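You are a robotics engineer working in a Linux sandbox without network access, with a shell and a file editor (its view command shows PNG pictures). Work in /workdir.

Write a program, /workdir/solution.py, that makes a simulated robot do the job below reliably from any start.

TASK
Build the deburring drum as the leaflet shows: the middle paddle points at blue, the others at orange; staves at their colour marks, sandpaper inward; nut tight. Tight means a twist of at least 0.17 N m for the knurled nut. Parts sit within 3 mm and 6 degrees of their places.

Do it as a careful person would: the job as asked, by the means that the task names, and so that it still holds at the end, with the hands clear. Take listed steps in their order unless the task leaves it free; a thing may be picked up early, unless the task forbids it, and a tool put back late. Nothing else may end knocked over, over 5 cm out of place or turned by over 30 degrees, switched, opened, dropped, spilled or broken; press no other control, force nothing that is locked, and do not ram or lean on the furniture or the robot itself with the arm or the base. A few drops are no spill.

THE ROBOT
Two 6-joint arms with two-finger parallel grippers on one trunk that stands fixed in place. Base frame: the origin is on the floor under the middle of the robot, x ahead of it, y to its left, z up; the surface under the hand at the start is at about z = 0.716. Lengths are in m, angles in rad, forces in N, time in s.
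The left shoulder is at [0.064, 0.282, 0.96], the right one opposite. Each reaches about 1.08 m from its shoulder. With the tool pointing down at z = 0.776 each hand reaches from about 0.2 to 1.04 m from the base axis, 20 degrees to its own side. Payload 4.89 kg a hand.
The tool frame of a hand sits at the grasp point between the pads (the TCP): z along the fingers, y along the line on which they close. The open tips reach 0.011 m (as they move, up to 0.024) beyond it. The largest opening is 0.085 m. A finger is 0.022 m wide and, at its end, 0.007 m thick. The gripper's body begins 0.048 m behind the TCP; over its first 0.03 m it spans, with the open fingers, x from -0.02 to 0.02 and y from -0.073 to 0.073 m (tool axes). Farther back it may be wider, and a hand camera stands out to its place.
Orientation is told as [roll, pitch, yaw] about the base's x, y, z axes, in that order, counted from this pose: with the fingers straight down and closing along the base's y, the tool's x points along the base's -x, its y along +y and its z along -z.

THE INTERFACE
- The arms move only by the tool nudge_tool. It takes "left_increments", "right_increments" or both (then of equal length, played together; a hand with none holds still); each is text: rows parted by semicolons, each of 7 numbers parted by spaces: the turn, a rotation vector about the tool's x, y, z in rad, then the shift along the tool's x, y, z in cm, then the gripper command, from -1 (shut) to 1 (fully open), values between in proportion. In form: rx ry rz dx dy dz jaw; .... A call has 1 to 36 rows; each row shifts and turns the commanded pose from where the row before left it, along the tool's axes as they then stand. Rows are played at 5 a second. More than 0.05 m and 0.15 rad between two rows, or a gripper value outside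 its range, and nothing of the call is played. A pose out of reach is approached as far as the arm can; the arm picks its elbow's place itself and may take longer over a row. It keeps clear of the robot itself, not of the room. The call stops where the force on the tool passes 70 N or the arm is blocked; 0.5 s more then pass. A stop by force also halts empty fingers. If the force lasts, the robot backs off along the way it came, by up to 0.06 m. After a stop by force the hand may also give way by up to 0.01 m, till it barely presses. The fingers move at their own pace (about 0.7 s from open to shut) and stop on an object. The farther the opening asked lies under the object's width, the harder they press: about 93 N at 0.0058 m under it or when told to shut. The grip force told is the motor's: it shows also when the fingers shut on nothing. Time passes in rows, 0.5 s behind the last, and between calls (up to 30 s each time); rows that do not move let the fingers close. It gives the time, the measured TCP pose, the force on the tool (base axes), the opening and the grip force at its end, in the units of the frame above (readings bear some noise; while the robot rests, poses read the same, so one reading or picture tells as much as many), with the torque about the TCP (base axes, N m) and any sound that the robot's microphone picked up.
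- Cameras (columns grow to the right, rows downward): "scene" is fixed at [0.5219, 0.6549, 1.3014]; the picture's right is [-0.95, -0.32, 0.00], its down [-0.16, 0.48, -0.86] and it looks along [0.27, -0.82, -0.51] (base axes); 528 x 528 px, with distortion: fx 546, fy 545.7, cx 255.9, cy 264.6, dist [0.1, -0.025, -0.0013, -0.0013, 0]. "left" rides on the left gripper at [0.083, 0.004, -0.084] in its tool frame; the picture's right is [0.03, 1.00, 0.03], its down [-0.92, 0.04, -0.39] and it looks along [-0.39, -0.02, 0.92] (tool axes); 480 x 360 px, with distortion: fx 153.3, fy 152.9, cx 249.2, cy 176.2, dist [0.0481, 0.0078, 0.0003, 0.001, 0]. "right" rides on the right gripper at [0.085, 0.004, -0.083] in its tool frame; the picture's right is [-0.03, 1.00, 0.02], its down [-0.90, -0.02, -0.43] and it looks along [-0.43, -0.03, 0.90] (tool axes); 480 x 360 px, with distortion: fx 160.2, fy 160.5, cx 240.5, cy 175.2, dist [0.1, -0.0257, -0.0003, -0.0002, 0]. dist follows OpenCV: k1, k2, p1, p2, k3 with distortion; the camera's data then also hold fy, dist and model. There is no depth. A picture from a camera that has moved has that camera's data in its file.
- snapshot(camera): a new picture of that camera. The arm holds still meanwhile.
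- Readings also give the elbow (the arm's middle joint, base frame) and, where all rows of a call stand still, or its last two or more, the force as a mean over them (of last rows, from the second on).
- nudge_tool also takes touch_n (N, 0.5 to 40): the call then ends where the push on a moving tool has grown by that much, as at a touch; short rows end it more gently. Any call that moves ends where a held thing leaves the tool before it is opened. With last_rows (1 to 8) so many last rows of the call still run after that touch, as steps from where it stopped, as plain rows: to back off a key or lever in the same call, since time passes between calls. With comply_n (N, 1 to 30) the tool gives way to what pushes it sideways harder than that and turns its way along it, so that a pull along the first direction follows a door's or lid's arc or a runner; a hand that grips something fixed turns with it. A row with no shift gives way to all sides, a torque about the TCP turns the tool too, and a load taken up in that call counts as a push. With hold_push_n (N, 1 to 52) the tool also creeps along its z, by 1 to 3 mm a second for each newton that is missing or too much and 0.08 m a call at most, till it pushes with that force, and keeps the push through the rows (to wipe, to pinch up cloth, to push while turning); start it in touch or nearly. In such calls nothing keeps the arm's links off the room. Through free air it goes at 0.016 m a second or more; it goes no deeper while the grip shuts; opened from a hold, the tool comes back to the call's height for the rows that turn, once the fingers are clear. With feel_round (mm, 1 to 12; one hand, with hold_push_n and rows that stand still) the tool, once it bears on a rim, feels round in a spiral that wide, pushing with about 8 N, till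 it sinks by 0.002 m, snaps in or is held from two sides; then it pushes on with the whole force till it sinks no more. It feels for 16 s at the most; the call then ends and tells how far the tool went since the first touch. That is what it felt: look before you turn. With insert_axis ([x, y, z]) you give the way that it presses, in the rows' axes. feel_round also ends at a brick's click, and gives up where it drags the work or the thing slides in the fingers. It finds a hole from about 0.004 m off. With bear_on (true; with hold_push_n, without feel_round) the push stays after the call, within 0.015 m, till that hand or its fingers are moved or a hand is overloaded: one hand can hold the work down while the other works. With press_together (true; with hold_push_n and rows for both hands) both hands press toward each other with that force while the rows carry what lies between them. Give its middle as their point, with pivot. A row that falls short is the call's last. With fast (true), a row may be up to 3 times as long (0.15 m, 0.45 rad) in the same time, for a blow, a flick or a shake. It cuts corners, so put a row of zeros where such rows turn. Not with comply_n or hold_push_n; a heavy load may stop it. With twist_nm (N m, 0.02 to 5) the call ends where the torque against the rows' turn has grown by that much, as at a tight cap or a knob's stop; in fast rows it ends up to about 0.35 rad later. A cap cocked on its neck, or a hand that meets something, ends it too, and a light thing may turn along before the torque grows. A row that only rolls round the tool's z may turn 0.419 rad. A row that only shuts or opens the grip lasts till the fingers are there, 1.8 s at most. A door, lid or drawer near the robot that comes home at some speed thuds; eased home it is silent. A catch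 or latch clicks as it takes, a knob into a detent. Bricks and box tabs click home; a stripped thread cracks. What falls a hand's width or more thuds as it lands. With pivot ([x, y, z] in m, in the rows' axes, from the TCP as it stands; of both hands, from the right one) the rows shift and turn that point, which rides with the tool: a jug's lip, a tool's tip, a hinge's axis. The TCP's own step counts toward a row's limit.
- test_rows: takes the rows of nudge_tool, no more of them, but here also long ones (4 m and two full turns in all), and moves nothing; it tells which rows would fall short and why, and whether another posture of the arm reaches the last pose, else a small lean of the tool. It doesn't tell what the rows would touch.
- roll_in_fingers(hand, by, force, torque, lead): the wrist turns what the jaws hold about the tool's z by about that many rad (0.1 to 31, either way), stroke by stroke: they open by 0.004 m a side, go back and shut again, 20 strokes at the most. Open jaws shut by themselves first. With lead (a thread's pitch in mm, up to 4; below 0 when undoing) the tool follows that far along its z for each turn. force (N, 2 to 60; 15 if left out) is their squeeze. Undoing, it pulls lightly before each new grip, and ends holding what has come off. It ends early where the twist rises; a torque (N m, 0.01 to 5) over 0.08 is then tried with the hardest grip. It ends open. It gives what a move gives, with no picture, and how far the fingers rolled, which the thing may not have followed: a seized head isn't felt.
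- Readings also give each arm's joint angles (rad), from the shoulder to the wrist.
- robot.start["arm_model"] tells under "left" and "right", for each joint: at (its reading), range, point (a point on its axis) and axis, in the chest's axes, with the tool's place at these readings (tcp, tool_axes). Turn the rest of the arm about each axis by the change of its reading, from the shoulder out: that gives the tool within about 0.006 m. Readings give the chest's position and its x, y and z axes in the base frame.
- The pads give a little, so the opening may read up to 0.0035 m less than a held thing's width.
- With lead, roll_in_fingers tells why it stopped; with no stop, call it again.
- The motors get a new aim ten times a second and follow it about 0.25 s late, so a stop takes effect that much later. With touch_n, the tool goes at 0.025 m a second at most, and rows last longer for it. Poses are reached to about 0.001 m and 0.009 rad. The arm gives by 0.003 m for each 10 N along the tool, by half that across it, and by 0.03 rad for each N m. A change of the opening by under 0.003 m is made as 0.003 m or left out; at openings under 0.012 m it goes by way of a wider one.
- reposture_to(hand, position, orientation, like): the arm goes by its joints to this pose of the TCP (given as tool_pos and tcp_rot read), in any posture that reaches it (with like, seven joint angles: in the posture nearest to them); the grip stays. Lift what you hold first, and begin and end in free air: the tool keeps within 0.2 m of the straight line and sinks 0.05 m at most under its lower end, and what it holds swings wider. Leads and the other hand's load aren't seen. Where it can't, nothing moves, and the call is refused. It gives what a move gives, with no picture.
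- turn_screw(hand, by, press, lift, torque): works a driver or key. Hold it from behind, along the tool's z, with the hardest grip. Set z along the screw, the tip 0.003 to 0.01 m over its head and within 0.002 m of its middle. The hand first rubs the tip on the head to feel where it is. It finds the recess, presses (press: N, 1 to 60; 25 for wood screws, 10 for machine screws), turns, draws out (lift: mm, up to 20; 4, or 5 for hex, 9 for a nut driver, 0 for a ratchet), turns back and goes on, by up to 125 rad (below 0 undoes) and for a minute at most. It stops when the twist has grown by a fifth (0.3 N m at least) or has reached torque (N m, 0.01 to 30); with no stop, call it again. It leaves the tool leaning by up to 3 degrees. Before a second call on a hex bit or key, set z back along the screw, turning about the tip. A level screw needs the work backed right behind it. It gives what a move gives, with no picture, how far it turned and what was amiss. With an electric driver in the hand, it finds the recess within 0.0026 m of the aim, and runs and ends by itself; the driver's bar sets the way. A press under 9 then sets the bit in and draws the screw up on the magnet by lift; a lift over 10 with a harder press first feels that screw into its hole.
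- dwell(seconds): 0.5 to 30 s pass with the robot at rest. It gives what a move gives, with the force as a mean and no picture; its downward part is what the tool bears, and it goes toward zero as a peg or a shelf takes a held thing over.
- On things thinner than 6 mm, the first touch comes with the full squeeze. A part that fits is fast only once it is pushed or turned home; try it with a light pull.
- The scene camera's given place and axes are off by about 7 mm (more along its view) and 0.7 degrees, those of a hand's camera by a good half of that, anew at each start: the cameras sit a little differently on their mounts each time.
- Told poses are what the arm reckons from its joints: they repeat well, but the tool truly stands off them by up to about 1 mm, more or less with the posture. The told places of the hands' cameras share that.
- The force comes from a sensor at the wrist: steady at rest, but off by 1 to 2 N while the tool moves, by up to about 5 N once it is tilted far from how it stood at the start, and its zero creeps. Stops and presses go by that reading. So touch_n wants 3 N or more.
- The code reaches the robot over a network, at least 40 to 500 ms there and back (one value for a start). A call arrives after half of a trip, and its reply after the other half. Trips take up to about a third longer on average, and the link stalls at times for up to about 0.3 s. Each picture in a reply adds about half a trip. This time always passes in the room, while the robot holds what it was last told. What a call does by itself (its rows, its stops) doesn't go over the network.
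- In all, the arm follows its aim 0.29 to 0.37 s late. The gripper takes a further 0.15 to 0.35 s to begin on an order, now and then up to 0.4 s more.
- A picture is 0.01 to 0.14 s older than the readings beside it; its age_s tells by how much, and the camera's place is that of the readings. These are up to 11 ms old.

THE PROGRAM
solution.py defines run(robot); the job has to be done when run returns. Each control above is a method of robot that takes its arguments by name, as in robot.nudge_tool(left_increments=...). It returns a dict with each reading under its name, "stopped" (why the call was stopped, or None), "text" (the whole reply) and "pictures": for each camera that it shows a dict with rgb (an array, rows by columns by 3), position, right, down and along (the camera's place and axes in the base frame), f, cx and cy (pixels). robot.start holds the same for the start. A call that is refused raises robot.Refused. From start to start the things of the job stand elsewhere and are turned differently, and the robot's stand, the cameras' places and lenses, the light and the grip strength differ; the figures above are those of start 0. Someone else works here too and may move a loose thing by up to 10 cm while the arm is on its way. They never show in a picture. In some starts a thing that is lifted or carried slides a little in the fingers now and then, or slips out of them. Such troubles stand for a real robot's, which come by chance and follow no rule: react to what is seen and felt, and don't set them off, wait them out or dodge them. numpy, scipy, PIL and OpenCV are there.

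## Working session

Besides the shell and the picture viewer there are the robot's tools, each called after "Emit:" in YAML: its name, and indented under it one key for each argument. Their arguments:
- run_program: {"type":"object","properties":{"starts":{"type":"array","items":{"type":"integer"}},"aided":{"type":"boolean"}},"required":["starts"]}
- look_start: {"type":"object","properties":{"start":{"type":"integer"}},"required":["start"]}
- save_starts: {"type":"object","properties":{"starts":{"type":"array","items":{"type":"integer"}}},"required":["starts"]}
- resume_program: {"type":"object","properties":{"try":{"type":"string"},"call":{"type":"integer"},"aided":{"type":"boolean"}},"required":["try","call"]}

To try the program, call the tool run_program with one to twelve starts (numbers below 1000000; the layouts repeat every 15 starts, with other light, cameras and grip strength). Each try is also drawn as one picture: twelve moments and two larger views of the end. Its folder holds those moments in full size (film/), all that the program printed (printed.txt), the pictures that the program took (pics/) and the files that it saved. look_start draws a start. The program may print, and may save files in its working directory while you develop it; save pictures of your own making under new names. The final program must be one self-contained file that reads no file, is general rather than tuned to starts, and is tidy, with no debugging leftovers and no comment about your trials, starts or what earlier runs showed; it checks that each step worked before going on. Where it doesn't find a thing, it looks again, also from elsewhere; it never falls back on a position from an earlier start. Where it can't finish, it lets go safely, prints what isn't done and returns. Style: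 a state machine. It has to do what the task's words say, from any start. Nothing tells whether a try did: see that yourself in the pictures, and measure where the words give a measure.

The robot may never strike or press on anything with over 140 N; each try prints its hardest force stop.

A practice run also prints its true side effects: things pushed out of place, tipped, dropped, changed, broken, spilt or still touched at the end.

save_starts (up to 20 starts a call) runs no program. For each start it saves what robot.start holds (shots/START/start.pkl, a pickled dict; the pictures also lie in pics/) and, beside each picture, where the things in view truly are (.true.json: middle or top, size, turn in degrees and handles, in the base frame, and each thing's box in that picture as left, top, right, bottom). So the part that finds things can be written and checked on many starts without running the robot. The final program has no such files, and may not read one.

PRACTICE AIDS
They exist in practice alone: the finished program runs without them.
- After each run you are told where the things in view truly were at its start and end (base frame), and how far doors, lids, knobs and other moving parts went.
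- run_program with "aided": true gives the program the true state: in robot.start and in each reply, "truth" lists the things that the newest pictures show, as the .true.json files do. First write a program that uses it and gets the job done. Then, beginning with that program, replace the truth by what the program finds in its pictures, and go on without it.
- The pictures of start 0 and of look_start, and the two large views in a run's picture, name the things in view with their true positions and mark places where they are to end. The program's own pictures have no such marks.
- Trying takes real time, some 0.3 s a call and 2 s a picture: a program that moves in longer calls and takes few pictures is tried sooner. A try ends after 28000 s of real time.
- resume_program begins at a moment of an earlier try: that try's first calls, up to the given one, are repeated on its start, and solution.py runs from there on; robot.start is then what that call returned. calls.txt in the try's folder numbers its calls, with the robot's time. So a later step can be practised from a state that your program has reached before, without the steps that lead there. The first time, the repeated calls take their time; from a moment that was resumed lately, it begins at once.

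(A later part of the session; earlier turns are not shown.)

```bash
cd /workdir && cat src/a_geom.py src/b_hand.py src/c_view.py src/d_shapes.py
```

```text
"""Builds the deburring drum with two arms and their hand cameras.

Lengths are in metres unless a name says mm; a pose is a 4 x 4 matrix in the base frame.
"""
import copy
import dataclasses
import enum
import functools
import itertools

import cv2
import numpy as np
from scipy.ndimage import gaussian_filter
from scipy.optimize import linear_sum_assignment
from scipy.spatial.transform import Rotation, Slerp

MM = 0.001
DEG = np.pi / 180
UP = np.array([0.0, 0.0, 1.0])
SIDES = ("left", "right")


class Trouble(Exception):
    """A step did not work; the state machine looks again and retries."""


# ---------------------------------------------------------------- geometry

def pose(rotation=np.eye(3), position=(0, 0, 0)):
    rotation, position = np.asarray(rotation, float), np.asarray(position, float)
    out = np.zeros(np.broadcast_shapes(rotation.shape[:-2], position.shape[:-1]) + (4, 4))
    out[..., :3, :3], out[..., :3, 3], out[..., 3, 3] = rotation, position, 1
    return out


def vector(x=0.0, y=0.0, z=0.0):
    return np.stack(np.broadcast_arrays(x, y, z), -1).astype(float)


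def shift(x=0.0, y=0.0, z=0.0):
    return pose(position=vector(x, y, z))


def turn(x=0.0, y=0.0, z=0.0):
    """The pose that turns by this rotation vector."""
    v = vector(x, y, z)
    return pose(Rotation.from_rotvec(v.reshape(-1, 3)).as_matrix().reshape(v.shape[:-1] + (3, 3)))


def inverse(p):
    back = np.swapaxes(p[..., :3, :3], -1, -2)
    return pose(back, -(back @ p[..., :3, 3:])[..., 0])


def spun(p, yaw):
    """A pose turned about the upright through its origin."""
    return shift(*p[:3, 3]) @ turn(z=yaw) @ pose(p[:3, :3])


def carry(p, points):
    """Points given in the frame of pose p, in the frame that p is given in."""
    return points @ np.swapaxes(p[..., :3, :3], -1, -2) + p[..., None, :3, 3]


def rotvec(p):
    return Rotation.from_matrix(p[..., :3, :3]).as_rotvec()


def length(v):
    return np.linalg.norm(v, axis=-1)


def unit(v):
    return v / np.maximum(length(v), 1e-12)[..., None]


def dot(a, b):
    return (a * b).sum(-1)


def wrap(angle, period=2 * np.pi):
    return (angle + period / 2) % period - period / 2


def yaw_of(p):
    return np.arctan2(p[..., 1, 0], p[..., 0, 0])


def grid(*axes):
    """Every combination of the values on the axes, as one flat array for each axis."""
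    return [a.ravel() for a in np.meshgrid(*axes, indexing="ij")]


FINGERS_DOWN = turn(y=np.pi)


def leaning(yaw, lean):
    """A hand with level jaws; a lean above 0 tips it over toward `yaw` with the camera on top."""
    return turn(z=yaw) @ turn(y=lean) @ FINGERS_DOWN


# -------------------------------------------------------------- kinematics

class Linkage:
    """Closed-form kinematics of one arm in the posture family that it starts in.

    A posture is (heading, radius and height of the wrist, pitch, swing, roll).
    """

    def __init__(self, start, side):
        model = start["arm_model"][side]
        points, axes = np.array(model["point"]), np.array(model["axis"])
        self.root = np.array(start["chest position"]) + points[0] @ np.array(start["chest axes"])
        self.span = length(np.cross(points[[3, 4]] - points[[1, 3]], axes[1])).sum()
        self.offset = (points[5] - points[0]) @ axes[1]
        self.neck = abs((points[6] - points[5]) @ axes[5])
        self.hand = abs((model["tcp"] - points[5]) @ axes[6])
        self.most_roll = model["range"][6][1]

    @staticmethod
    def _plane(heading):
        return vector(np.cos(heading), np.sin(heading)), vector(-np.sin(heading), np.cos(heading))

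    def posture(self, tool):
        x, y, z = tool[..., :3, 0], tool[..., :3, 1], tool[..., :3, 2]
        centre = tool[..., :3, 3] - self.hand * z - self.root
        skew = np.arcsin(np.clip(self.offset / length(centre[..., :2]), -1, 1))
        heading = np.arctan2(centre[..., 1], centre[..., 0]) - skew
        out, across = self._plane(heading)
        neck = unit(np.cross(z, across))
        wrist = centre - self.neck * neck
        return np.stack([heading, dot(wrist, out), wrist[..., 2],
                         np.arctan2(neck[..., 2], dot(neck, out)),
                         np.arcsin(np.clip(dot(z, across), -1, 1)),
                         np.arctan2(-dot(y, neck), -dot(x, neck))], -1)

    def _wrist(self, posture):
        heading, radius, height, pitch = np.moveaxis(posture[..., :4, None], -2, 0)
        out, across = self._plane(heading[..., 0])
        wrist = self.root + radius * out + self.offset * across + height * UP
        return wrist, np.cos(pitch) * out + np.sin(pitch) * UP, across

    def tool(self, posture):
        wrist, neck, across = self._wrist(posture)
        swing, roll = posture[..., 4:5], posture[..., 5:6]
        z = np.cos(swing) * np.cross(across, neck) + np.sin(swing) * across
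        x = np.sin(roll) * np.cross(z, neck) - np.cos(roll) * neck
        return pose(np.stack([x, np.cross(z, x), z], -1), wrist + self.neck * neck + self.hand * z)

    def knuckles(self, posture):
        """Middles of the round housings of the wrist joints."""
        wrist, neck, across = self._wrist(posture)
        return np.stack([wrist + self.neck * neck, wrist, wrist - self.offset / 2 * across,
                         wrist - self.offset * across], -2)

    def slack(self, posture):
        """How far the arm is from being stretched out; below 0 where the posture won't do."""
        slack = self.span - 0.006 - np.hypot(posture[..., 1], posture[..., 2])
        fine = ((posture[..., 1] > 0.25) & (posture[..., 3] > -0.9) & (posture[..., 3] < 1.5)
                & (abs(posture[..., 4]) < 1.15) & (abs(posture[..., 5]) < self.most_roll - 0.08))
        return np.where(fine, slack, -1.0)


# ---------------------------------------------------------------- the hand

WIDEST = 0.085
HALF_PAD = 0.011


def fingertip(gap):
    """How far the fingertips reach beyond the TCP at this opening."""
    return np.sqrt(0.0575 ** 2 - (gap / 2 - 0.0055) ** 2) - 0.033


def loft(*sections):
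    """The corners of a block through two sections (z, x from, x to, y from, y to), in mm."""
    return MM * np.array([[[(x, y, z) for y in ys] for x in (x0, x1)] for z, x0, x1, *ys in sections])


def finger_blocks(gap):
    """Fingers, their links and the palm as blocks in the tool frame."""
    tip, half = fingertip(gap) / MM, gap / 2 / MM
    finger = [loft((tip, -11, 11, half, half + 7.5), (tip - 38, -11, 11, half, half + 13)),
              loft((tip - 35, -14, 14, half, half + 26), (-62, -14, 14, 25, 64 + half / 4)),
              loft((tip - 39, -19.5, 19.5, half, half + 14), (-62, -19.5, 19.5, 6, 22 + half / 3))]
    palm = loft((-48, -20, 20, -30, 30), (-78, -20, 20, -62, 62))
    return finger + [block * (1, -1, 1) for block in finger] + [palm]


def block_skin(block, spacing=0.007):
    """Points all over the surface of a block."""
    counts = [int(length(np.diff(block, axis=a)).max() / spacing) + 2 for a in range(3)]
    share = np.stack(grid(*(np.linspace(0, 1, n) for n in counts)))
    share = share[:, ((share == 0) | (share == 1)).any(0)]
    return np.einsum("in,jn,kn,ijkc->nc", *np.stack([1 - share, share], 1), block)


def hand_skin(gap, lens):
    """Points all over the hand and its camera, in the tool frame."""
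    x, y, z = lens / MM
    blocks = finger_blocks(gap) + [
        loft((-78, -20, 20, -42, 42), (-102, -32, 32, -38, 38)),
        loft((-82, -58, -36, -20, 20), (-121, -58, -36, -20, 20)),
        loft((z + 4, -12 + x, 17 + x, y - 16, y + 16), (z - 30, x - 10, x + 23, y - 16, y + 16)),
        loft((z - 10, x - 12, x, -4, 4), (-121, 30, 45, -4, 4))]
    angle, back = grid(np.arange(0, 360, 12) * DEG, np.arange(0.102, 0.24, 0.012))
    barrel = vector(0.04 * np.cos(angle), 0.04 * np.sin(angle), -back)
    return np.vstack([block_skin(block) for block in blocks] + [barrel])


# ---------------------------------------------------------------- pictures

TOLD_HEIGHT = 0.716
BENCH_AHEAD = vector(*grid(np.arange(0.66, 1.0, 0.01), np.arange(-0.7, 0.7, 0.01)), TOLD_HEIGHT)


class Camera:
    """What is known of one hand camera: its place on the hand and the error in that place."""

    def __init__(self, picture, tool):
        self.mount = inverse(tool) @ self.told_pose(picture)
        self.error, self.bloom = np.eye(4), 0.0

    @staticmethod
    def told_pose(picture):
        axes = np.transpose([picture["right"], picture["down"], picture["along"]])
        return pose(Rotation.from_matrix(axes).as_matrix(), picture["position"])


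class View:
    """One picture of a hand camera; `sag` is how far the arm stood off its told pose."""

    def __init__(self, picture, camera, gap):
        self.camera, self.told = camera, camera.told_pose(picture)
        self.tool, self.sag = self.told @ inverse(camera.mount), np.eye(4)
        self.focal = np.array([picture["f"], picture.get("fy", picture["f"])])
        self.middle = np.array([picture["cx"], picture["cy"]])
        self.distortion = np.array(picture.get("dist", np.zeros(5)), float)
        self.rgb = cv2.GaussianBlur(np.asarray(picture["rgb"], np.float32), (0, 0), 0.5)
        self.free = np.ones(self.rgb.shape[:2], np.float32)
        self.free = self.behind([carry(self.tool, block) for block in finger_blocks(gap)]).free

    @property
    def pose(self):
        return self.told @ self.camera.error @ self.sag

    @property
    def eye(self):
        return self.pose[:3, 3]

    def moved(self, motion):
        """What the camera's place would be after this motion of the hand."""
        view = copy.copy(self)
        view.told, view.tool = motion @ self.told, motion @ self.tool
        return view

    def behind(self, bodies):
        """The view without what these convex bodies cover."""
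        view, clear = copy.copy(self), np.ones_like(self.free)
        for body in bodies:
            self.paint(clear, body, 0)
        view.free = self.free * cv2.erode(clear, np.ones((5, 5)), borderValue=0)
        return view

    def project(self, points):
        """Pixels of points; those far out of view land far outside the picture."""
        where = self.pose
        local = (points - where[:3, 3]) @ where[:3, :3]
        x, y = np.moveaxis(local[..., :2] / np.maximum(local[..., 2:], MM), -1, 0)
        k1, k2, p1, p2, k3 = self.distortion
        r2 = np.minimum(x * x + y * y, 3.2)
        radial = 1 + r2 * (k1 + r2 * (k2 + r2 * k3)) + 2 * np.clip(p1 * y + p2 * x, -0.1, 0.1)
        return np.stack([x * radial + p2 * r2, y * radial + p1 * r2], -1) * self.focal + self.middle

    def paint(self, canvas, points, value):
        """Fills the outline of a convex body into a picture-sized canvas."""
        pixels = np.clip(self.project(points.reshape(-1, 3)), -3000, 3000)
        cv2.fillConvexPoly(canvas, cv2.convexHull(np.round(pixels).astype(np.int32)), value)

    def slopes(self):
        return [cv2.Scharr(self.rgb, -1, dx, 1 - dx, scale=1 / 32) for dx in (1, 0)]

    def colours(self):
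        """For each colour name, how much each pixel has it, judged against the green bench top."""
        red, green, blue = cv2.split(np.log(cv2.GaussianBlur(self.rgb, (0, 0), 0.6) + 8))
        measures = np.dstack([red - green, blue - green, green])
        pixels = self.project(BENCH_AHEAD[length(BENCH_AHEAD - self.eye) < 0.6])
        ahead = np.vstack([sample(measures, pixels)[sample(self.free, pixels) > 0.9], (-0.2, -0.05, 4.9)])
        greenness = -ahead[:, 0] - ahead[:, 1]
        typical = np.median(ahead[greenness >= np.percentile(greenness, 80) - 0.08], 0)
        warm, cool, shade = cv2.split((measures - typical).astype(np.float32))
        around = np.log(cv2.medianBlur(self.rgb[..., 1].astype(np.uint8), 13) + np.float32(8))
        bench = (ramp(np.hypot(warm, cool), 0.13, 0.09) * ramp(warm + cool, 0.13, 0.07) * ramp(shade, -0.9, -0.6)
                 * ramp(self.rgb.max(2), 240, 225) * ramp(abs(green - around), 0.2, 0.1))
        dull = ramp(np.hypot(warm - 0.14, cool - 0.05), 0.3, 0.22) * (1 - bench)
        reddish, bluish = ramp(warm, 0.27, 0.4), ramp(cool - warm, 0.17, 0.3) * ramp(cool, 0.1, 0.2)
        orange = reddish * np.maximum(ramp(cool, -0.1, -0.2), ramp(warm + shade, 0.45, 0.6))
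        return {"bench": bench, "other": 1 - bench, "grey": dull,
                "cream": dull * ramp(shade, 0.05, 0.2), "dark": dull * ramp(shade, 0.35, 0.15),
                "red": ramp(warm, 0.42, 0.58), "orange": orange, "blue": bluish, "stave": np.maximum(reddish, bluish)}


def ramp(value, zero, one):
    return np.clip((value - zero) / (one - zero), 0, 1)


def sample(image, pixels, how=cv2.INTER_LINEAR):
    """Values of an image at pixels in an array of any shape; 0 outside the image."""
    flat = pixels.reshape(-1, 2).astype(np.float32)
    rows = np.resize(flat, (len(flat) // 256 + 1, 256, 2))
    values = cv2.remap(image, rows, None, how).reshape((-1,) + image.shape[2:])
    return values[:len(flat)].reshape(pixels.shape[:-1] + image.shape[2:])


# --------------------------------------- the parts, in mm at their middle size

def regular(radius, corners=28):
    """A regular outline with a flat toward +x at this distance from the middle."""
    angle = (np.arange(corners) + 0.5) * 2 * np.pi / corners
    return radius / np.cos(np.pi / corners) * vector(np.cos(angle), np.sin(angle))


def oblong(x0, x1, y0, y1):
    return vector([x0, x1, x1, x0], [y0, y0, y1, y1])


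def around(outline, times):
    return list(carry(turn(z=np.arange(times) * 2 * np.pi / times), outline))


def ring_area(inner, outer, z):
    points = oblong_area(-outer, outer, -outer, outer, z)
    return points[(length(points[:, :2]) >= inner) & (length(points[:, :2]) <= outer)]


def oblong_area(x0, x1, y0, y1, z):
    return vector(*grid(np.linspace(x0, x1, int(x1 - x0) // 2 + 1), np.linspace(y0, y1, int(y1 - y0) // 2 + 1)), z)


def frame_area(half_x, half_y, width):
    points = oblong_area(-half_x - width, half_x + width, -half_y - width, half_y + width, 0)
    return points[(abs(points[:, 0]) > half_x) | (abs(points[:, 1]) > half_y)]


def edge_samples(start, end, faces, spans, sign):
    """Samples along an edge: point, direction, both faces' normals and spans, and contrast."""
    count = max(1, round(length(end - start) / (5 if length(end - start) > 25 else 3.5)))
    return [[MM * (start + (k + 0.5) / count * (end - start)), unit(end - start), *faces,
             *(MM * np.array(spans)), (sign, 0, 0)] for k in range(count)]


def line_drawing(outline, sign):
    """The edges of a flat mark or a hole; sign is 1 where the inside is brighter, -1 where darker."""
    normal = unit(np.cross(outline[1] - outline[0], outline[2] - outline[1]))
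    return [row for a, b in zip(outline, np.roll(outline, -1, 0))
            for row in edge_samples(a, b, (normal, normal), (unit(np.cross(normal, b - a)),) * 2, sign)]


class Prism:
    """An upright convex prism; `bright` says that its top is brighter than what lies around it."""

    def __init__(self, outline, foot, top, bright=False):
        self.corners = MM * np.vstack([outline + foot * UP, outline + top * UP])
        sides = np.roll(outline, -1, 0) - outline
        normals = unit(np.cross(sides, UP))
        self.normals = np.vstack([normals, UP, -UP])
        self.limits = MM * np.r_[dot(normals, outline), top, -foot]
        rise, self.edges = (top - foot) * UP, []
        for k, (corner, side, normal) in enumerate(zip(outline + foot * UP, sides, normals)):
            across = -np.ptp(outline @ normal) * normal
            self.edges += edge_samples(corner + rise, corner + rise + side, (UP, normal), (across, -rise), bright)
            if not bright:
                self.edges += edge_samples(corner, corner + side, (-UP, normal), (across, rise), 0)
            if len(outline) == 4:
                self.edges += edge_samples(corner, corner + rise, (normal, normals[k - 1]), (side, -sides[k - 1]), 0)


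class Kind:
    """The shape and the looks of a kind of part.

    `zones` are areas with the colour that they show when the part rests on the bench;
    `folds` is how many turns about its z leave it the same, and `flips` whether it is the same upside down;
    `play` is how far it can turn by itself in the fingers or on the spindle, in degrees.
    """

    def __init__(self, name, prisms, marks, zones, folds, flips=False, play=0):
        self.name, self.prisms, self.folds, self.flips = name, prisms, folds, flips
        self.zones = [(colour, MM * points) for colour, points in zones]
        drawn = [row for outline, sign in marks for row in line_drawing(outline, sign)]
        self.edges = np.array([row for prism in prisms for row in prism.edges] + drawn, float)
        self.corners = np.vstack([prism.corners for prism in prisms])
        self.radius, self.height = length(self.corners[:, :2]).max(), self.corners[:, 2].max()
        self.symmetries = turn(z=np.arange(folds) * 2 * np.pi / folds)
        self.upside_down = shift(z=self.height) @ (turn(y=np.pi) if flips else turn(x=np.pi))
        if flips:
            self.symmetries = np.concatenate([self.symmetries, self.upside_down @ self.symmetries])
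        self.slips = np.arange(-play, play + 1, 2) * DEG
        self.trial_yaws = [0] if folds == ROUND else np.linspace(-28, 28, 5 + int(self.radius / 0.006)) * DEG


ROUND = 24
SLOT_RADIUS, SLOT_FLOOR, PLATE_TOP, HEX_TOP, SPINDLE_TOP = 45.75, 5, 20, 134, 154.3
RACK_SLOTS = shift(*grid([-38.1 * MM, 38.1 * MM], [-52.2 * MM, 0, 52.2 * MM]), SLOT_FLOOR * MM)
MARK_AREA = MM * oblong_area(55.4, 55.4, -6, 6, PLATE_TOP)
STAVE_STRIPS = [MM * vector(np.arange(-14, 15, 2), 3, z) for z in (79.5, 59)]

PLATE = Kind("plate", [Prism(regular(61.2, 36), 0, PLATE_TOP, True)], [], [], ROUND)
BASE = Kind(
    "base", PLATE.prisms + [Prism(regular(6, 6), PLATE_TOP, HEX_TOP + 1), Prism(regular(4, 8), HEX_TOP, SPINDLE_TOP)],
    [(outline + PLATE_TOP * UP, -1)
     for outline in around(oblong(42.0, 49.7, -22.7, 22.7), 6) + around(oblong(52.65, 58.1, -9.25, 9.25), 6)],
    [("cream", ring_area(12, 38, 20)), ("other", ring_area(40, 57, 20)), ("bench", ring_area(68, 80, 5))], 6)
PADDLE = Kind(
    "paddle", [Prism(regular(12.4, 18), 0, 21)] + [Prism(o, 0, 10.3) for o in around(oblong(11, 35.1, -1.7, 1.7), 3)],
    [(regular(7.3, 6) + 21 * UP, -1)],
    [("dark", ring_area(5, 11, 17)), ("other", np.vstack(around(oblong_area(18, 33, 0, 0, 6), 3))),
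     ("bench", ring_area(20, 44, 3))], 3, play=16)
DISC = Kind(
    "end disc", [Prism(regular(61.2, 36), 0, 13, True), Prism(regular(14.4, 6), 13, 27.4)],
    [(regular(6.65, 6) + 27.4 * UP, -1)],
    [("cream", ring_area(20, 38, 13)), ("cream", ring_area(42, 52, 13)), ("bench", ring_area(68, 80, 3))], 6)
BEARING = Kind(
    "bearing", [Prism(regular(15.8), 0, 9)],
    [(regular(13.45) + 9 * UP, -1), (regular(9.9, 20) + 9 * UP, 1), (regular(7.4, 16) + 9 * UP, -1)],
    [("grey", ring_area(8, 14, 8)), ("bench", ring_area(19, 28, 3))], ROUND, flips=True)
PULLEY = Kind(
    "pulley", [Prism(regular(25.5), 0, 16)], [(regular(7.2, 6) + 16 * UP, -1)],
    [("red", ring_area(10, 17, 15)), ("red", ring_area(18, 23, 15)), ("bench", ring_area(30, 38, 5))],
    6, play=6)
NUT = Kind(
    "nut", [Prism(regular(14.6), 5, 14.8), Prism(regular(8, 12), 0, 5)], [(regular(4.4, 12) + 14.8 * UP, -1)],
    [("dark", ring_area(6, 13, 13)), ("bench", ring_area(19, 30, 5))], ROUND)
STAVE = Kind(
    "stave", [Prism(oblong(-21.4, 21.4, -2.85, 2.85), 0, 88)], [],
    [("stave", vector(*grid(np.linspace(-20, 20, 6), 0, [1.5, 8, 15, 73, 80, 86.5])))], 1, flips=True)
RACK = Kind(
    "rack", [Prism(oblong(-70, 70, -70, 70), 0, 20)], [],
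    [("stave", np.vstack(carry(RACK_SLOTS, MM * oblong_area(-18, 18, 0, 0, 80))) / MM),
     ("other", oblong_area(-66, 66, -66, 66, 20)), ("bench", frame_area(78, 78, 12))], 2)


class Thing:
    """A part where it is believed to be: by itself, or seated in the rack or on the base."""

    def __init__(self, kind, where, size, colour=None, holder=None):
        self.kind, self.size, self.colour = kind, size, colour
        self.holder, self.local = holder, where

    def __str__(self):
        return f"{self.colour} {self.kind.name}" if self.colour else self.kind.name

    @property
    def looks(self):
        return self.colour or self.kind.zones[0][0]

    @property
    def pose(self):
        return self.local if self.holder is None else self.holder.seat(self.local)

    @property
    def position(self):
        return self.pose[:3, 3]

    @property
    def middle(self):
        return self.seat(shift(z=self.kind.height / 2))[:3, 3]

    @property
    def symmetries(self):
        return self.scaled(self.kind.symmetries)

    def scaled(self, local):
        return pose(local[..., :3, :3], self.size * local[..., :3, 3])

    def seat(self, local):
        """A pose given on this thing at its middle size, in the base frame."""
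        return self.pose @ self.scaled(local)

    def put(self, where, holder=None):
        self.local, self.holder = where, holder

    def points(self, local):
        return carry(self.pose, self.size * local)

    def bodies(self):
        return [self.points(prism.corners) for prism in self.kind.prisms]

    def hides(self, points, eye):
        """Which of the points this thing hides from the eye."""
        local = carry(inverse(self.pose), np.vstack([points, eye])) / self.size
        points, way = local[:-1], local[-1] - local[:-1]
        hidden = np.zeros(len(points), bool)
        for prism in self.kind.prisms:
            rate = way @ prism.normals.T
            reach = (prism.limits - 0.3 * MM - points @ prism.normals.T) / np.where(rate == 0, 1e-12, rate)
            enters, leaves = np.where(rate < 0, reach, 0).max(1), np.where(rate >= 0, reach, 1).min(1)
            hidden |= enters < leaves
        return hidden
```

```bash
cd /workdir && cat src/f_terrain.py src/g_arm.py
```

```text
# ----------------------------------------------------- what is in the way

MAP_CORNER = np.array([0.15, -0.96])
MAP_SIZE = np.array([1.2, 1.92])
CELL = 0.002


def map_points(cell):
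    """The middles of the cells of a map of the work area, at height 0."""
    x, y = (MAP_CORNER[k] + (np.arange(round(MAP_SIZE[k] / cell)) + 0.5) * cell for k in (0, 1))
    return vector(x[:, None], y)


def map_value(image, points):
    cells = ((points[..., :2] - MAP_CORNER) / MAP_SIZE * image.shape).astype(int)
    cells = np.clip(cells, 0, np.array(image.shape) - 1)
    return image[cells[..., 0], cells[..., 1]]


def disk(cells):
    return cv2.getStructuringElement(cv2.MORPH_ELLIPSE, (2 * cells + 1,) * 2)


class Clutter:
    """An upper bound on the height of everything that is not a part of the drum.

    Space is free where some picture shows the bench top, or a known part, behind it.
    """

    CELL = 0.006
    LEVELS = np.array([250, 220, 190, 160, 135, 110, 90, 70, 55, 40, 30, 20, 10, 0]) * MM

    def __init__(self, bench_height):
        self.ground = map_points(self.CELL) + bench_height * UP
        self.heights = np.full(self.ground.shape[:2], self.LEVELS[0], np.float32)
        self.bench = np.zeros(self.heights.shape, np.uint8)

    def carve(self, view, bodies):
        depth = 9 * np.float32(view.colours["bench"] > 0.5)
        depth = cv2.erode(depth, disk(1))
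        known = np.zeros_like(depth)
        for corners in bodies:
            view.paint(known, corners, length(corners - view.eye).max() + 0.015)
        depth = np.maximum(depth, cv2.dilate(known, disk(5))) * view.free
        for level in self.LEVELS[::-1]:
            doubtful = self.heights > level + MM
            points = self.ground[doubtful] + level * UP
            clear = length(points - view.eye) < sample(depth, view.project(points), cv2.INTER_NEAREST)
            self.heights[doubtful] = np.where(clear, level, self.heights[doubtful])
        self.bench = cv2.morphologyEx(np.uint8(self.heights == 0), cv2.MORPH_OPEN, disk(2))

    def relief(self):
        """Heights above the bench top.

        There is nothing between the robot and the bench, and the only tall things are leaflets that lean back.
        """
        rows = np.arange(len(self.bench))[:, None]
        last_free = np.maximum.accumulate(rows * self.bench, 0)
        heights = np.minimum(self.heights, 0.09 + 1.35 * self.CELL * (rows - last_free))
        return np.float32(np.where((last_free == 0) & (last_free[-1] > 0), 0, heights))


class Terrain:
    """Height maps of the bench.

    `parts` and `clutter` hold what stands on it; `easy` and `roomy` hold both, with a narrow and a wide margin.
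    """

    def __init__(self, bench_height, clutter, bodies, floor):
        size = tuple(np.round(MAP_SIZE / CELL).astype(int)[::-1])
        others = cv2.resize(clutter.relief(), size, interpolation=cv2.INTER_NEAREST)
        parts = np.zeros_like(others)
        for corners in sorted(bodies, key=lambda corners: corners[:, 2].max()):
            cells = ((corners[:, :2] - MAP_CORNER) / CELL - 0.5)[:, ::-1]
            outline = cv2.convexHull(np.round(16 * cells).astype(np.int32))
            cv2.fillConvexPoly(parts, outline, float(corners[:, 2].max() - bench_height), shift=4)
        self.height, self.relief = bench_height, np.maximum(parts, others)
        self.parts = bench_height + cv2.dilate(parts, disk(1)) + 0.0005
        self.clutter = bench_height + others
        self.easy = bench_height + cv2.dilate(self.relief + np.float32(0.01) * (parts > 0.14), disk(3))
        self.roomy = bench_height + np.maximum(cv2.dilate(self.relief, disk(8)) + 0.016, floor)


def lift_needed(heights, points):
    """How far each set of points has to rise to be above a height map."""
    return (map_value(heights, points) - points[..., 2]).max(-1)


# ---------------------------------------------------------------- the arms

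ROWS_A_CALL = 36
TOUCH = 4.5
GIVE = MM * np.array([0.15, 0.15, 0.4])


def resample(path, shares):
    """Poses at fractional indices of a path."""
    index = np.arange(len(path))
    turns = Slerp(index, Rotation.from_matrix(path[:, :3, :3]))(shares)
    return pose(turns.as_matrix(), np.transpose([np.interp(shares, index, path[:, k, 3]) for k in range(3)]))


def paced(path, step):
    """A path cut into legs of rows; each leg starts and ends gently and fits into one call."""
    path = np.asarray(path)
    moves = inverse(path[:-1]) @ path[1:]
    cost = np.maximum(length(moves[:, :3, 3]) / step, length(rotvec(moves)) / 0.14) + 1e-9
    clock = np.r_[0, np.cumsum(cost)]
    marks = np.linspace(0, clock[-1], int(clock[-1] / (ROWS_A_CALL - 4)) + 2)
    legs = []
    for begin, end in zip(marks, marks[1:]):
        pace = np.r_[0.3, np.ones(int(end - begin) + 1), 0.3] if end - begin > 0.3 else np.ones(1)
        times = begin + (end - begin) * np.cumsum(pace) / pace.sum()
        legs.append(resample(path, np.interp(times, clock, np.arange(len(path)))))
    return legs


class Arm:
    """One arm: its readings, its commanded pose and the ways in which it moves."""

    def __init__(self, robot, side):
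        self.robot, self.side = robot, side
        self.linkage = Linkage(robot.start, side)
        self.read(robot.start)
        self.aim, self.jaws = self.tool, WIDEST
        self.camera = Camera(robot.start["pictures"][side], self.tool)
        self.load = np.zeros((0, 3))
        self.skins = {}
        self.outward = 1 if side == "left" else -1
        self.rest = self.linkage.tool(np.array([0.7 * self.outward, 0.33, 0.33, 0, 0, 0]))

    # Readings and calls

    def read(self, reply):
        angles = Rotation.from_euler("xyz", reply[self.side + "_tcp_rot"])
        self.tool = pose(angles.as_matrix(), reply[self.side + "_tool_pos"]) @ FINGERS_DOWN
        self.gap = reply[self.side + "_grip_width"]
        self.force = np.array(reply[self.side + "_force"])
        self.twist = reply[self.side + "_moment"][2]

    def look(self):
        return View(self.robot.snapshot(camera=self.side)["pictures"][self.side], self.camera, self.gap)

    def send(self, poses, **options):
        """Sends the poses as the rows of one call and returns why it was stopped, if it was."""
        steps = inverse(np.concatenate([self.aim[None], poses[:-1]])) @ poses
        rows = np.c_[rotvec(steps), 100 * steps[:, :3, 3], np.full(len(steps), 2 * self.jaws / WIDEST - 1)]
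        options[self.side + "_increments"] = "; ".join(" ".join(f"{v:.6f}" for v in row) for row in rows)
        reply = self.robot.nudge_tool(**options)
        self.read(reply)
        return reply["stopped"] or ""

    def play(self, poses, **options):
        """Moves through the poses in one call and tells whether a touch ended it."""
        stop = self.send(poses, **options)
        if "as was asked" in stop:
            line = resample(np.concatenate([self.aim[None], poses]), np.linspace(0, len(poses), 20 * len(poses)))
            self.aim = line[length(line[:, :3, 3] - self.tool[:3, 3]).argmin()]
            return True
        miss = inverse(poses[-1]) @ self.tool
        if stop or length(miss[:3, 3]) > 0.005 + length(GIVE * self.force) or length(rotvec(miss)) > 0.04:
            self.aim = self.tool
            raise Trouble(stop.split(";")[0] or f"the {self.side} arm did not get there")
        self.aim = resample(np.stack([poses[-1], self.tool]), [0.25 if len(poses) > 3 else 0])[0]
        return False

    def press(self, force, turns=(0, 0), **options):
        """Presses straight down while the hand rolls through `turns`, and eases off.

        Returns why it stopped, if it did, and the twist that the hand bore at the end.
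        """
        unloaded, untwisted = self.force, self.twist
        stop = self.send(self.aim @ turn(z=turns), hold_push_n=force, **options)
        self.aim, twist = self.tool, untwisted - self.twist
        for _ in range(4):
            if not stop and (self.force - unloaded)[2] > 2:
                self.aim = shift(*GIVE * (unloaded - self.force)) @ self.tool
                self.settle(self.tool)
        return stop, twist

    def settle(self, goal):
        """Goes to a pose nearby while something may hold the hand back, and takes over where it ends up."""
        self.send(goal[None])
        moved = inverse(goal) @ self.tool
        self.aim = goal if length(moved[:3, 3]) < 0.002 and length(rotvec(moved)) < 0.015 else self.tool

    def follow(self, legs, **options):
        """Plays legs of rows, as many in a call as fit."""
        while legs:
            count = np.searchsorted(np.cumsum([len(leg) for leg in legs]), ROWS_A_CALL, "right")
            if self.play(np.concatenate(legs[:count]), **options):
                return True
            legs = legs[count:]
        return False

    def slide(self, goal, step=0.02, **options):
        """Moves along a straight line."""
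        return self.follow(paced([self.aim, goal], step), **options)

    def grip(self, gap):
        self.jaws = min(gap, WIDEST)
        self.settle(self.aim)

    def holds(self, width):
        """Shuts the fingers and tells whether they close on a thing of this width."""
        self.grip(0)
        return abs(self.gap - width) < 0.004

    # Keeping clear of things

    def skin(self, gap):
        key = round(gap / 0.002)
        if key not in self.skins:
            self.skins[key] = hand_skin(min(key * 0.002, WIDEST), self.camera.mount[:3, 3])
        return self.skins[key]

    def hull(self, tools, skin):
        """Points on the hand and under the wrist, for each tool pose."""
        underside = np.vstack([regular(0.046, 8) - 0.065 * UP, -0.075 * UP])
        wrist = self.linkage.knuckles(self.linkage.posture(tools))[:, :, None] + underside
        return np.concatenate([carry(tools, skin), wrist.reshape(len(tools), -1, 3)], 1)

    def lift_needed(self, heights, tools, skin):
        return lift_needed(heights, self.hull(tools, skin))

    def raised(self, terrain, tools, skin):
        """The tool poses, each lifted to where it is well clear of everything."""
        return shift(z=np.maximum(self.lift_needed(terrain.roomy, tools, skin), 0)) @ tools

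    def slack(self, tools):
        return self.linkage.slack(self.linkage.posture(tools))

    def within_reach(self, tools):
        """The tool poses, drawn in toward the shoulder where they are too far out."""
        posture = self.linkage.posture(tools)
        farthest = np.sqrt((self.linkage.span - 0.006) ** 2 - posture[:, 2] ** 2)
        most_roll = self.linkage.most_roll - 0.04
        posture[:, 1] = np.minimum(posture[:, 1], farthest)
        posture[:, 5] = np.clip(posture[:, 5], -most_roll, most_roll)
        return self.linkage.tool(posture)

    def direct_way(self, start, goal):
        """Poses from start to goal; a load goes straight and stays as level as the ends allow."""
        ends = self.linkage.posture(np.stack([start, goal]))
        share = np.linspace(0, 1, 70)
        if not len(self.load):
            return self.linkage.tool(np.linspace(*ends, len(share)))
        rough = (ends[1] - ends[0])[[0, 5]].sum()
        sideways = turn(z=np.pi / 2)
        spin = rough + wrap(yaw_of(goal @ sideways) - yaw_of(start @ sideways) - rough)
        path = turn(z=spin * share) @ resample(np.stack([start, turn(z=-spin) @ goal]), share)
        path[:, :3, 3] = np.linspace(start[:3, 3], goal[:3, 3], len(share))
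        return path

    def travel(self, goal, terrain, gap=None):
        """Goes straight up till the hand is clear, across over everything, and feels its way straight down.

        The fingers are set to `gap` before the way down.
        """
        skin = np.vstack([self.skin(self.gap), self.load if gap is None else self.skin(gap)])
        up, down = self.raised(terrain, np.stack([self.aim, goal]), skin)
        path = self.within_reach(self.direct_way(up, down))
        index = np.arange(len(path))
        for _ in range(8):
            lift = self.lift_needed(terrain.roomy, path, skin)
            if lift.max() < MM:
                break
            hump = (lift - 0.005 * abs(index[:, None] - index)).max(1)
            path = self.within_reach(shift(z=np.maximum(hump, 0)) @ path)
        rise, fall = (self.within_reach(resample(np.stack(ends), np.linspace(0, 1, 12)))
                      for ends in ((self.aim, up), (down, goal)))
        stages = [([self.aim, *rise, path[0]], 0.025), (path, 0.04), ([path[-1], fall[0]], 0.025)]
        self.follow([leg for poses, step in stages for leg in paced(poses, step)])
        if gap not in (None, self.jaws):
            self.grip(gap)
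        if down[2, 3] > goal[2, 3] and self.follow(paced(fall, 0.005), touch_n=TOUCH):
            raise Trouble(f"the {self.side} hand met something on its way down")

    def wound_up(self, position):
        """The pose with the fingers straight down at a position from which the hand can roll farthest clockwise."""
        tool = shift(*position) @ FINGERS_DOWN
        return tool @ turn(z=self.linkage.posture(tool)[5] - self.linkage.most_roll + 0.15)

    def viewpoint(self, terrain, target, distance, slant=(0, 0), roll=None):
        """A free pose whose camera sees the target about as asked.

        `slant` is the level part of the direction from the target to the camera.
        """
        bearing, zenith, spin, away = grid(np.arange(12) * 30 * DEG, np.array([3, 17, 31, 45]) * DEG,
                                           np.arange(12) * 30 * DEG, distance * np.array([1, 1.2, 1.5, 1.9]))
        gaze = shift(*target) @ turn(z=bearing) @ turn(y=zenith) @ turn(z=spin) @ shift(z=away)
        tools = gaze @ FINGERS_DOWN @ turn(y=10 * DEG) @ shift(*-self.camera.mount[:3, 3])
        posture = self.linkage.posture(tools)
        roll, weight = (self.linkage.posture(self.aim)[5], 0.05) if roll is None else (roll, 0.4)
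        cost = length(gaze[:, :2, 2] - slant) + 0.8 * np.log(away / distance) + weight * abs(posture[:, 5] - roll)
        order, skin = np.argsort(cost), np.vstack([self.skin(self.gap), self.load])
        order = order[self.linkage.slack(posture[order]) > 0.005]
        for batch in np.array_split(order, len(order) // 40 + 1):
            clear = batch[self.lift_needed(terrain.roomy, tools[batch], skin) < -0.01]
            if len(clear):
                return tools[clear[0]]
        raise Trouble(f"the {self.side} camera can't get a view")
```

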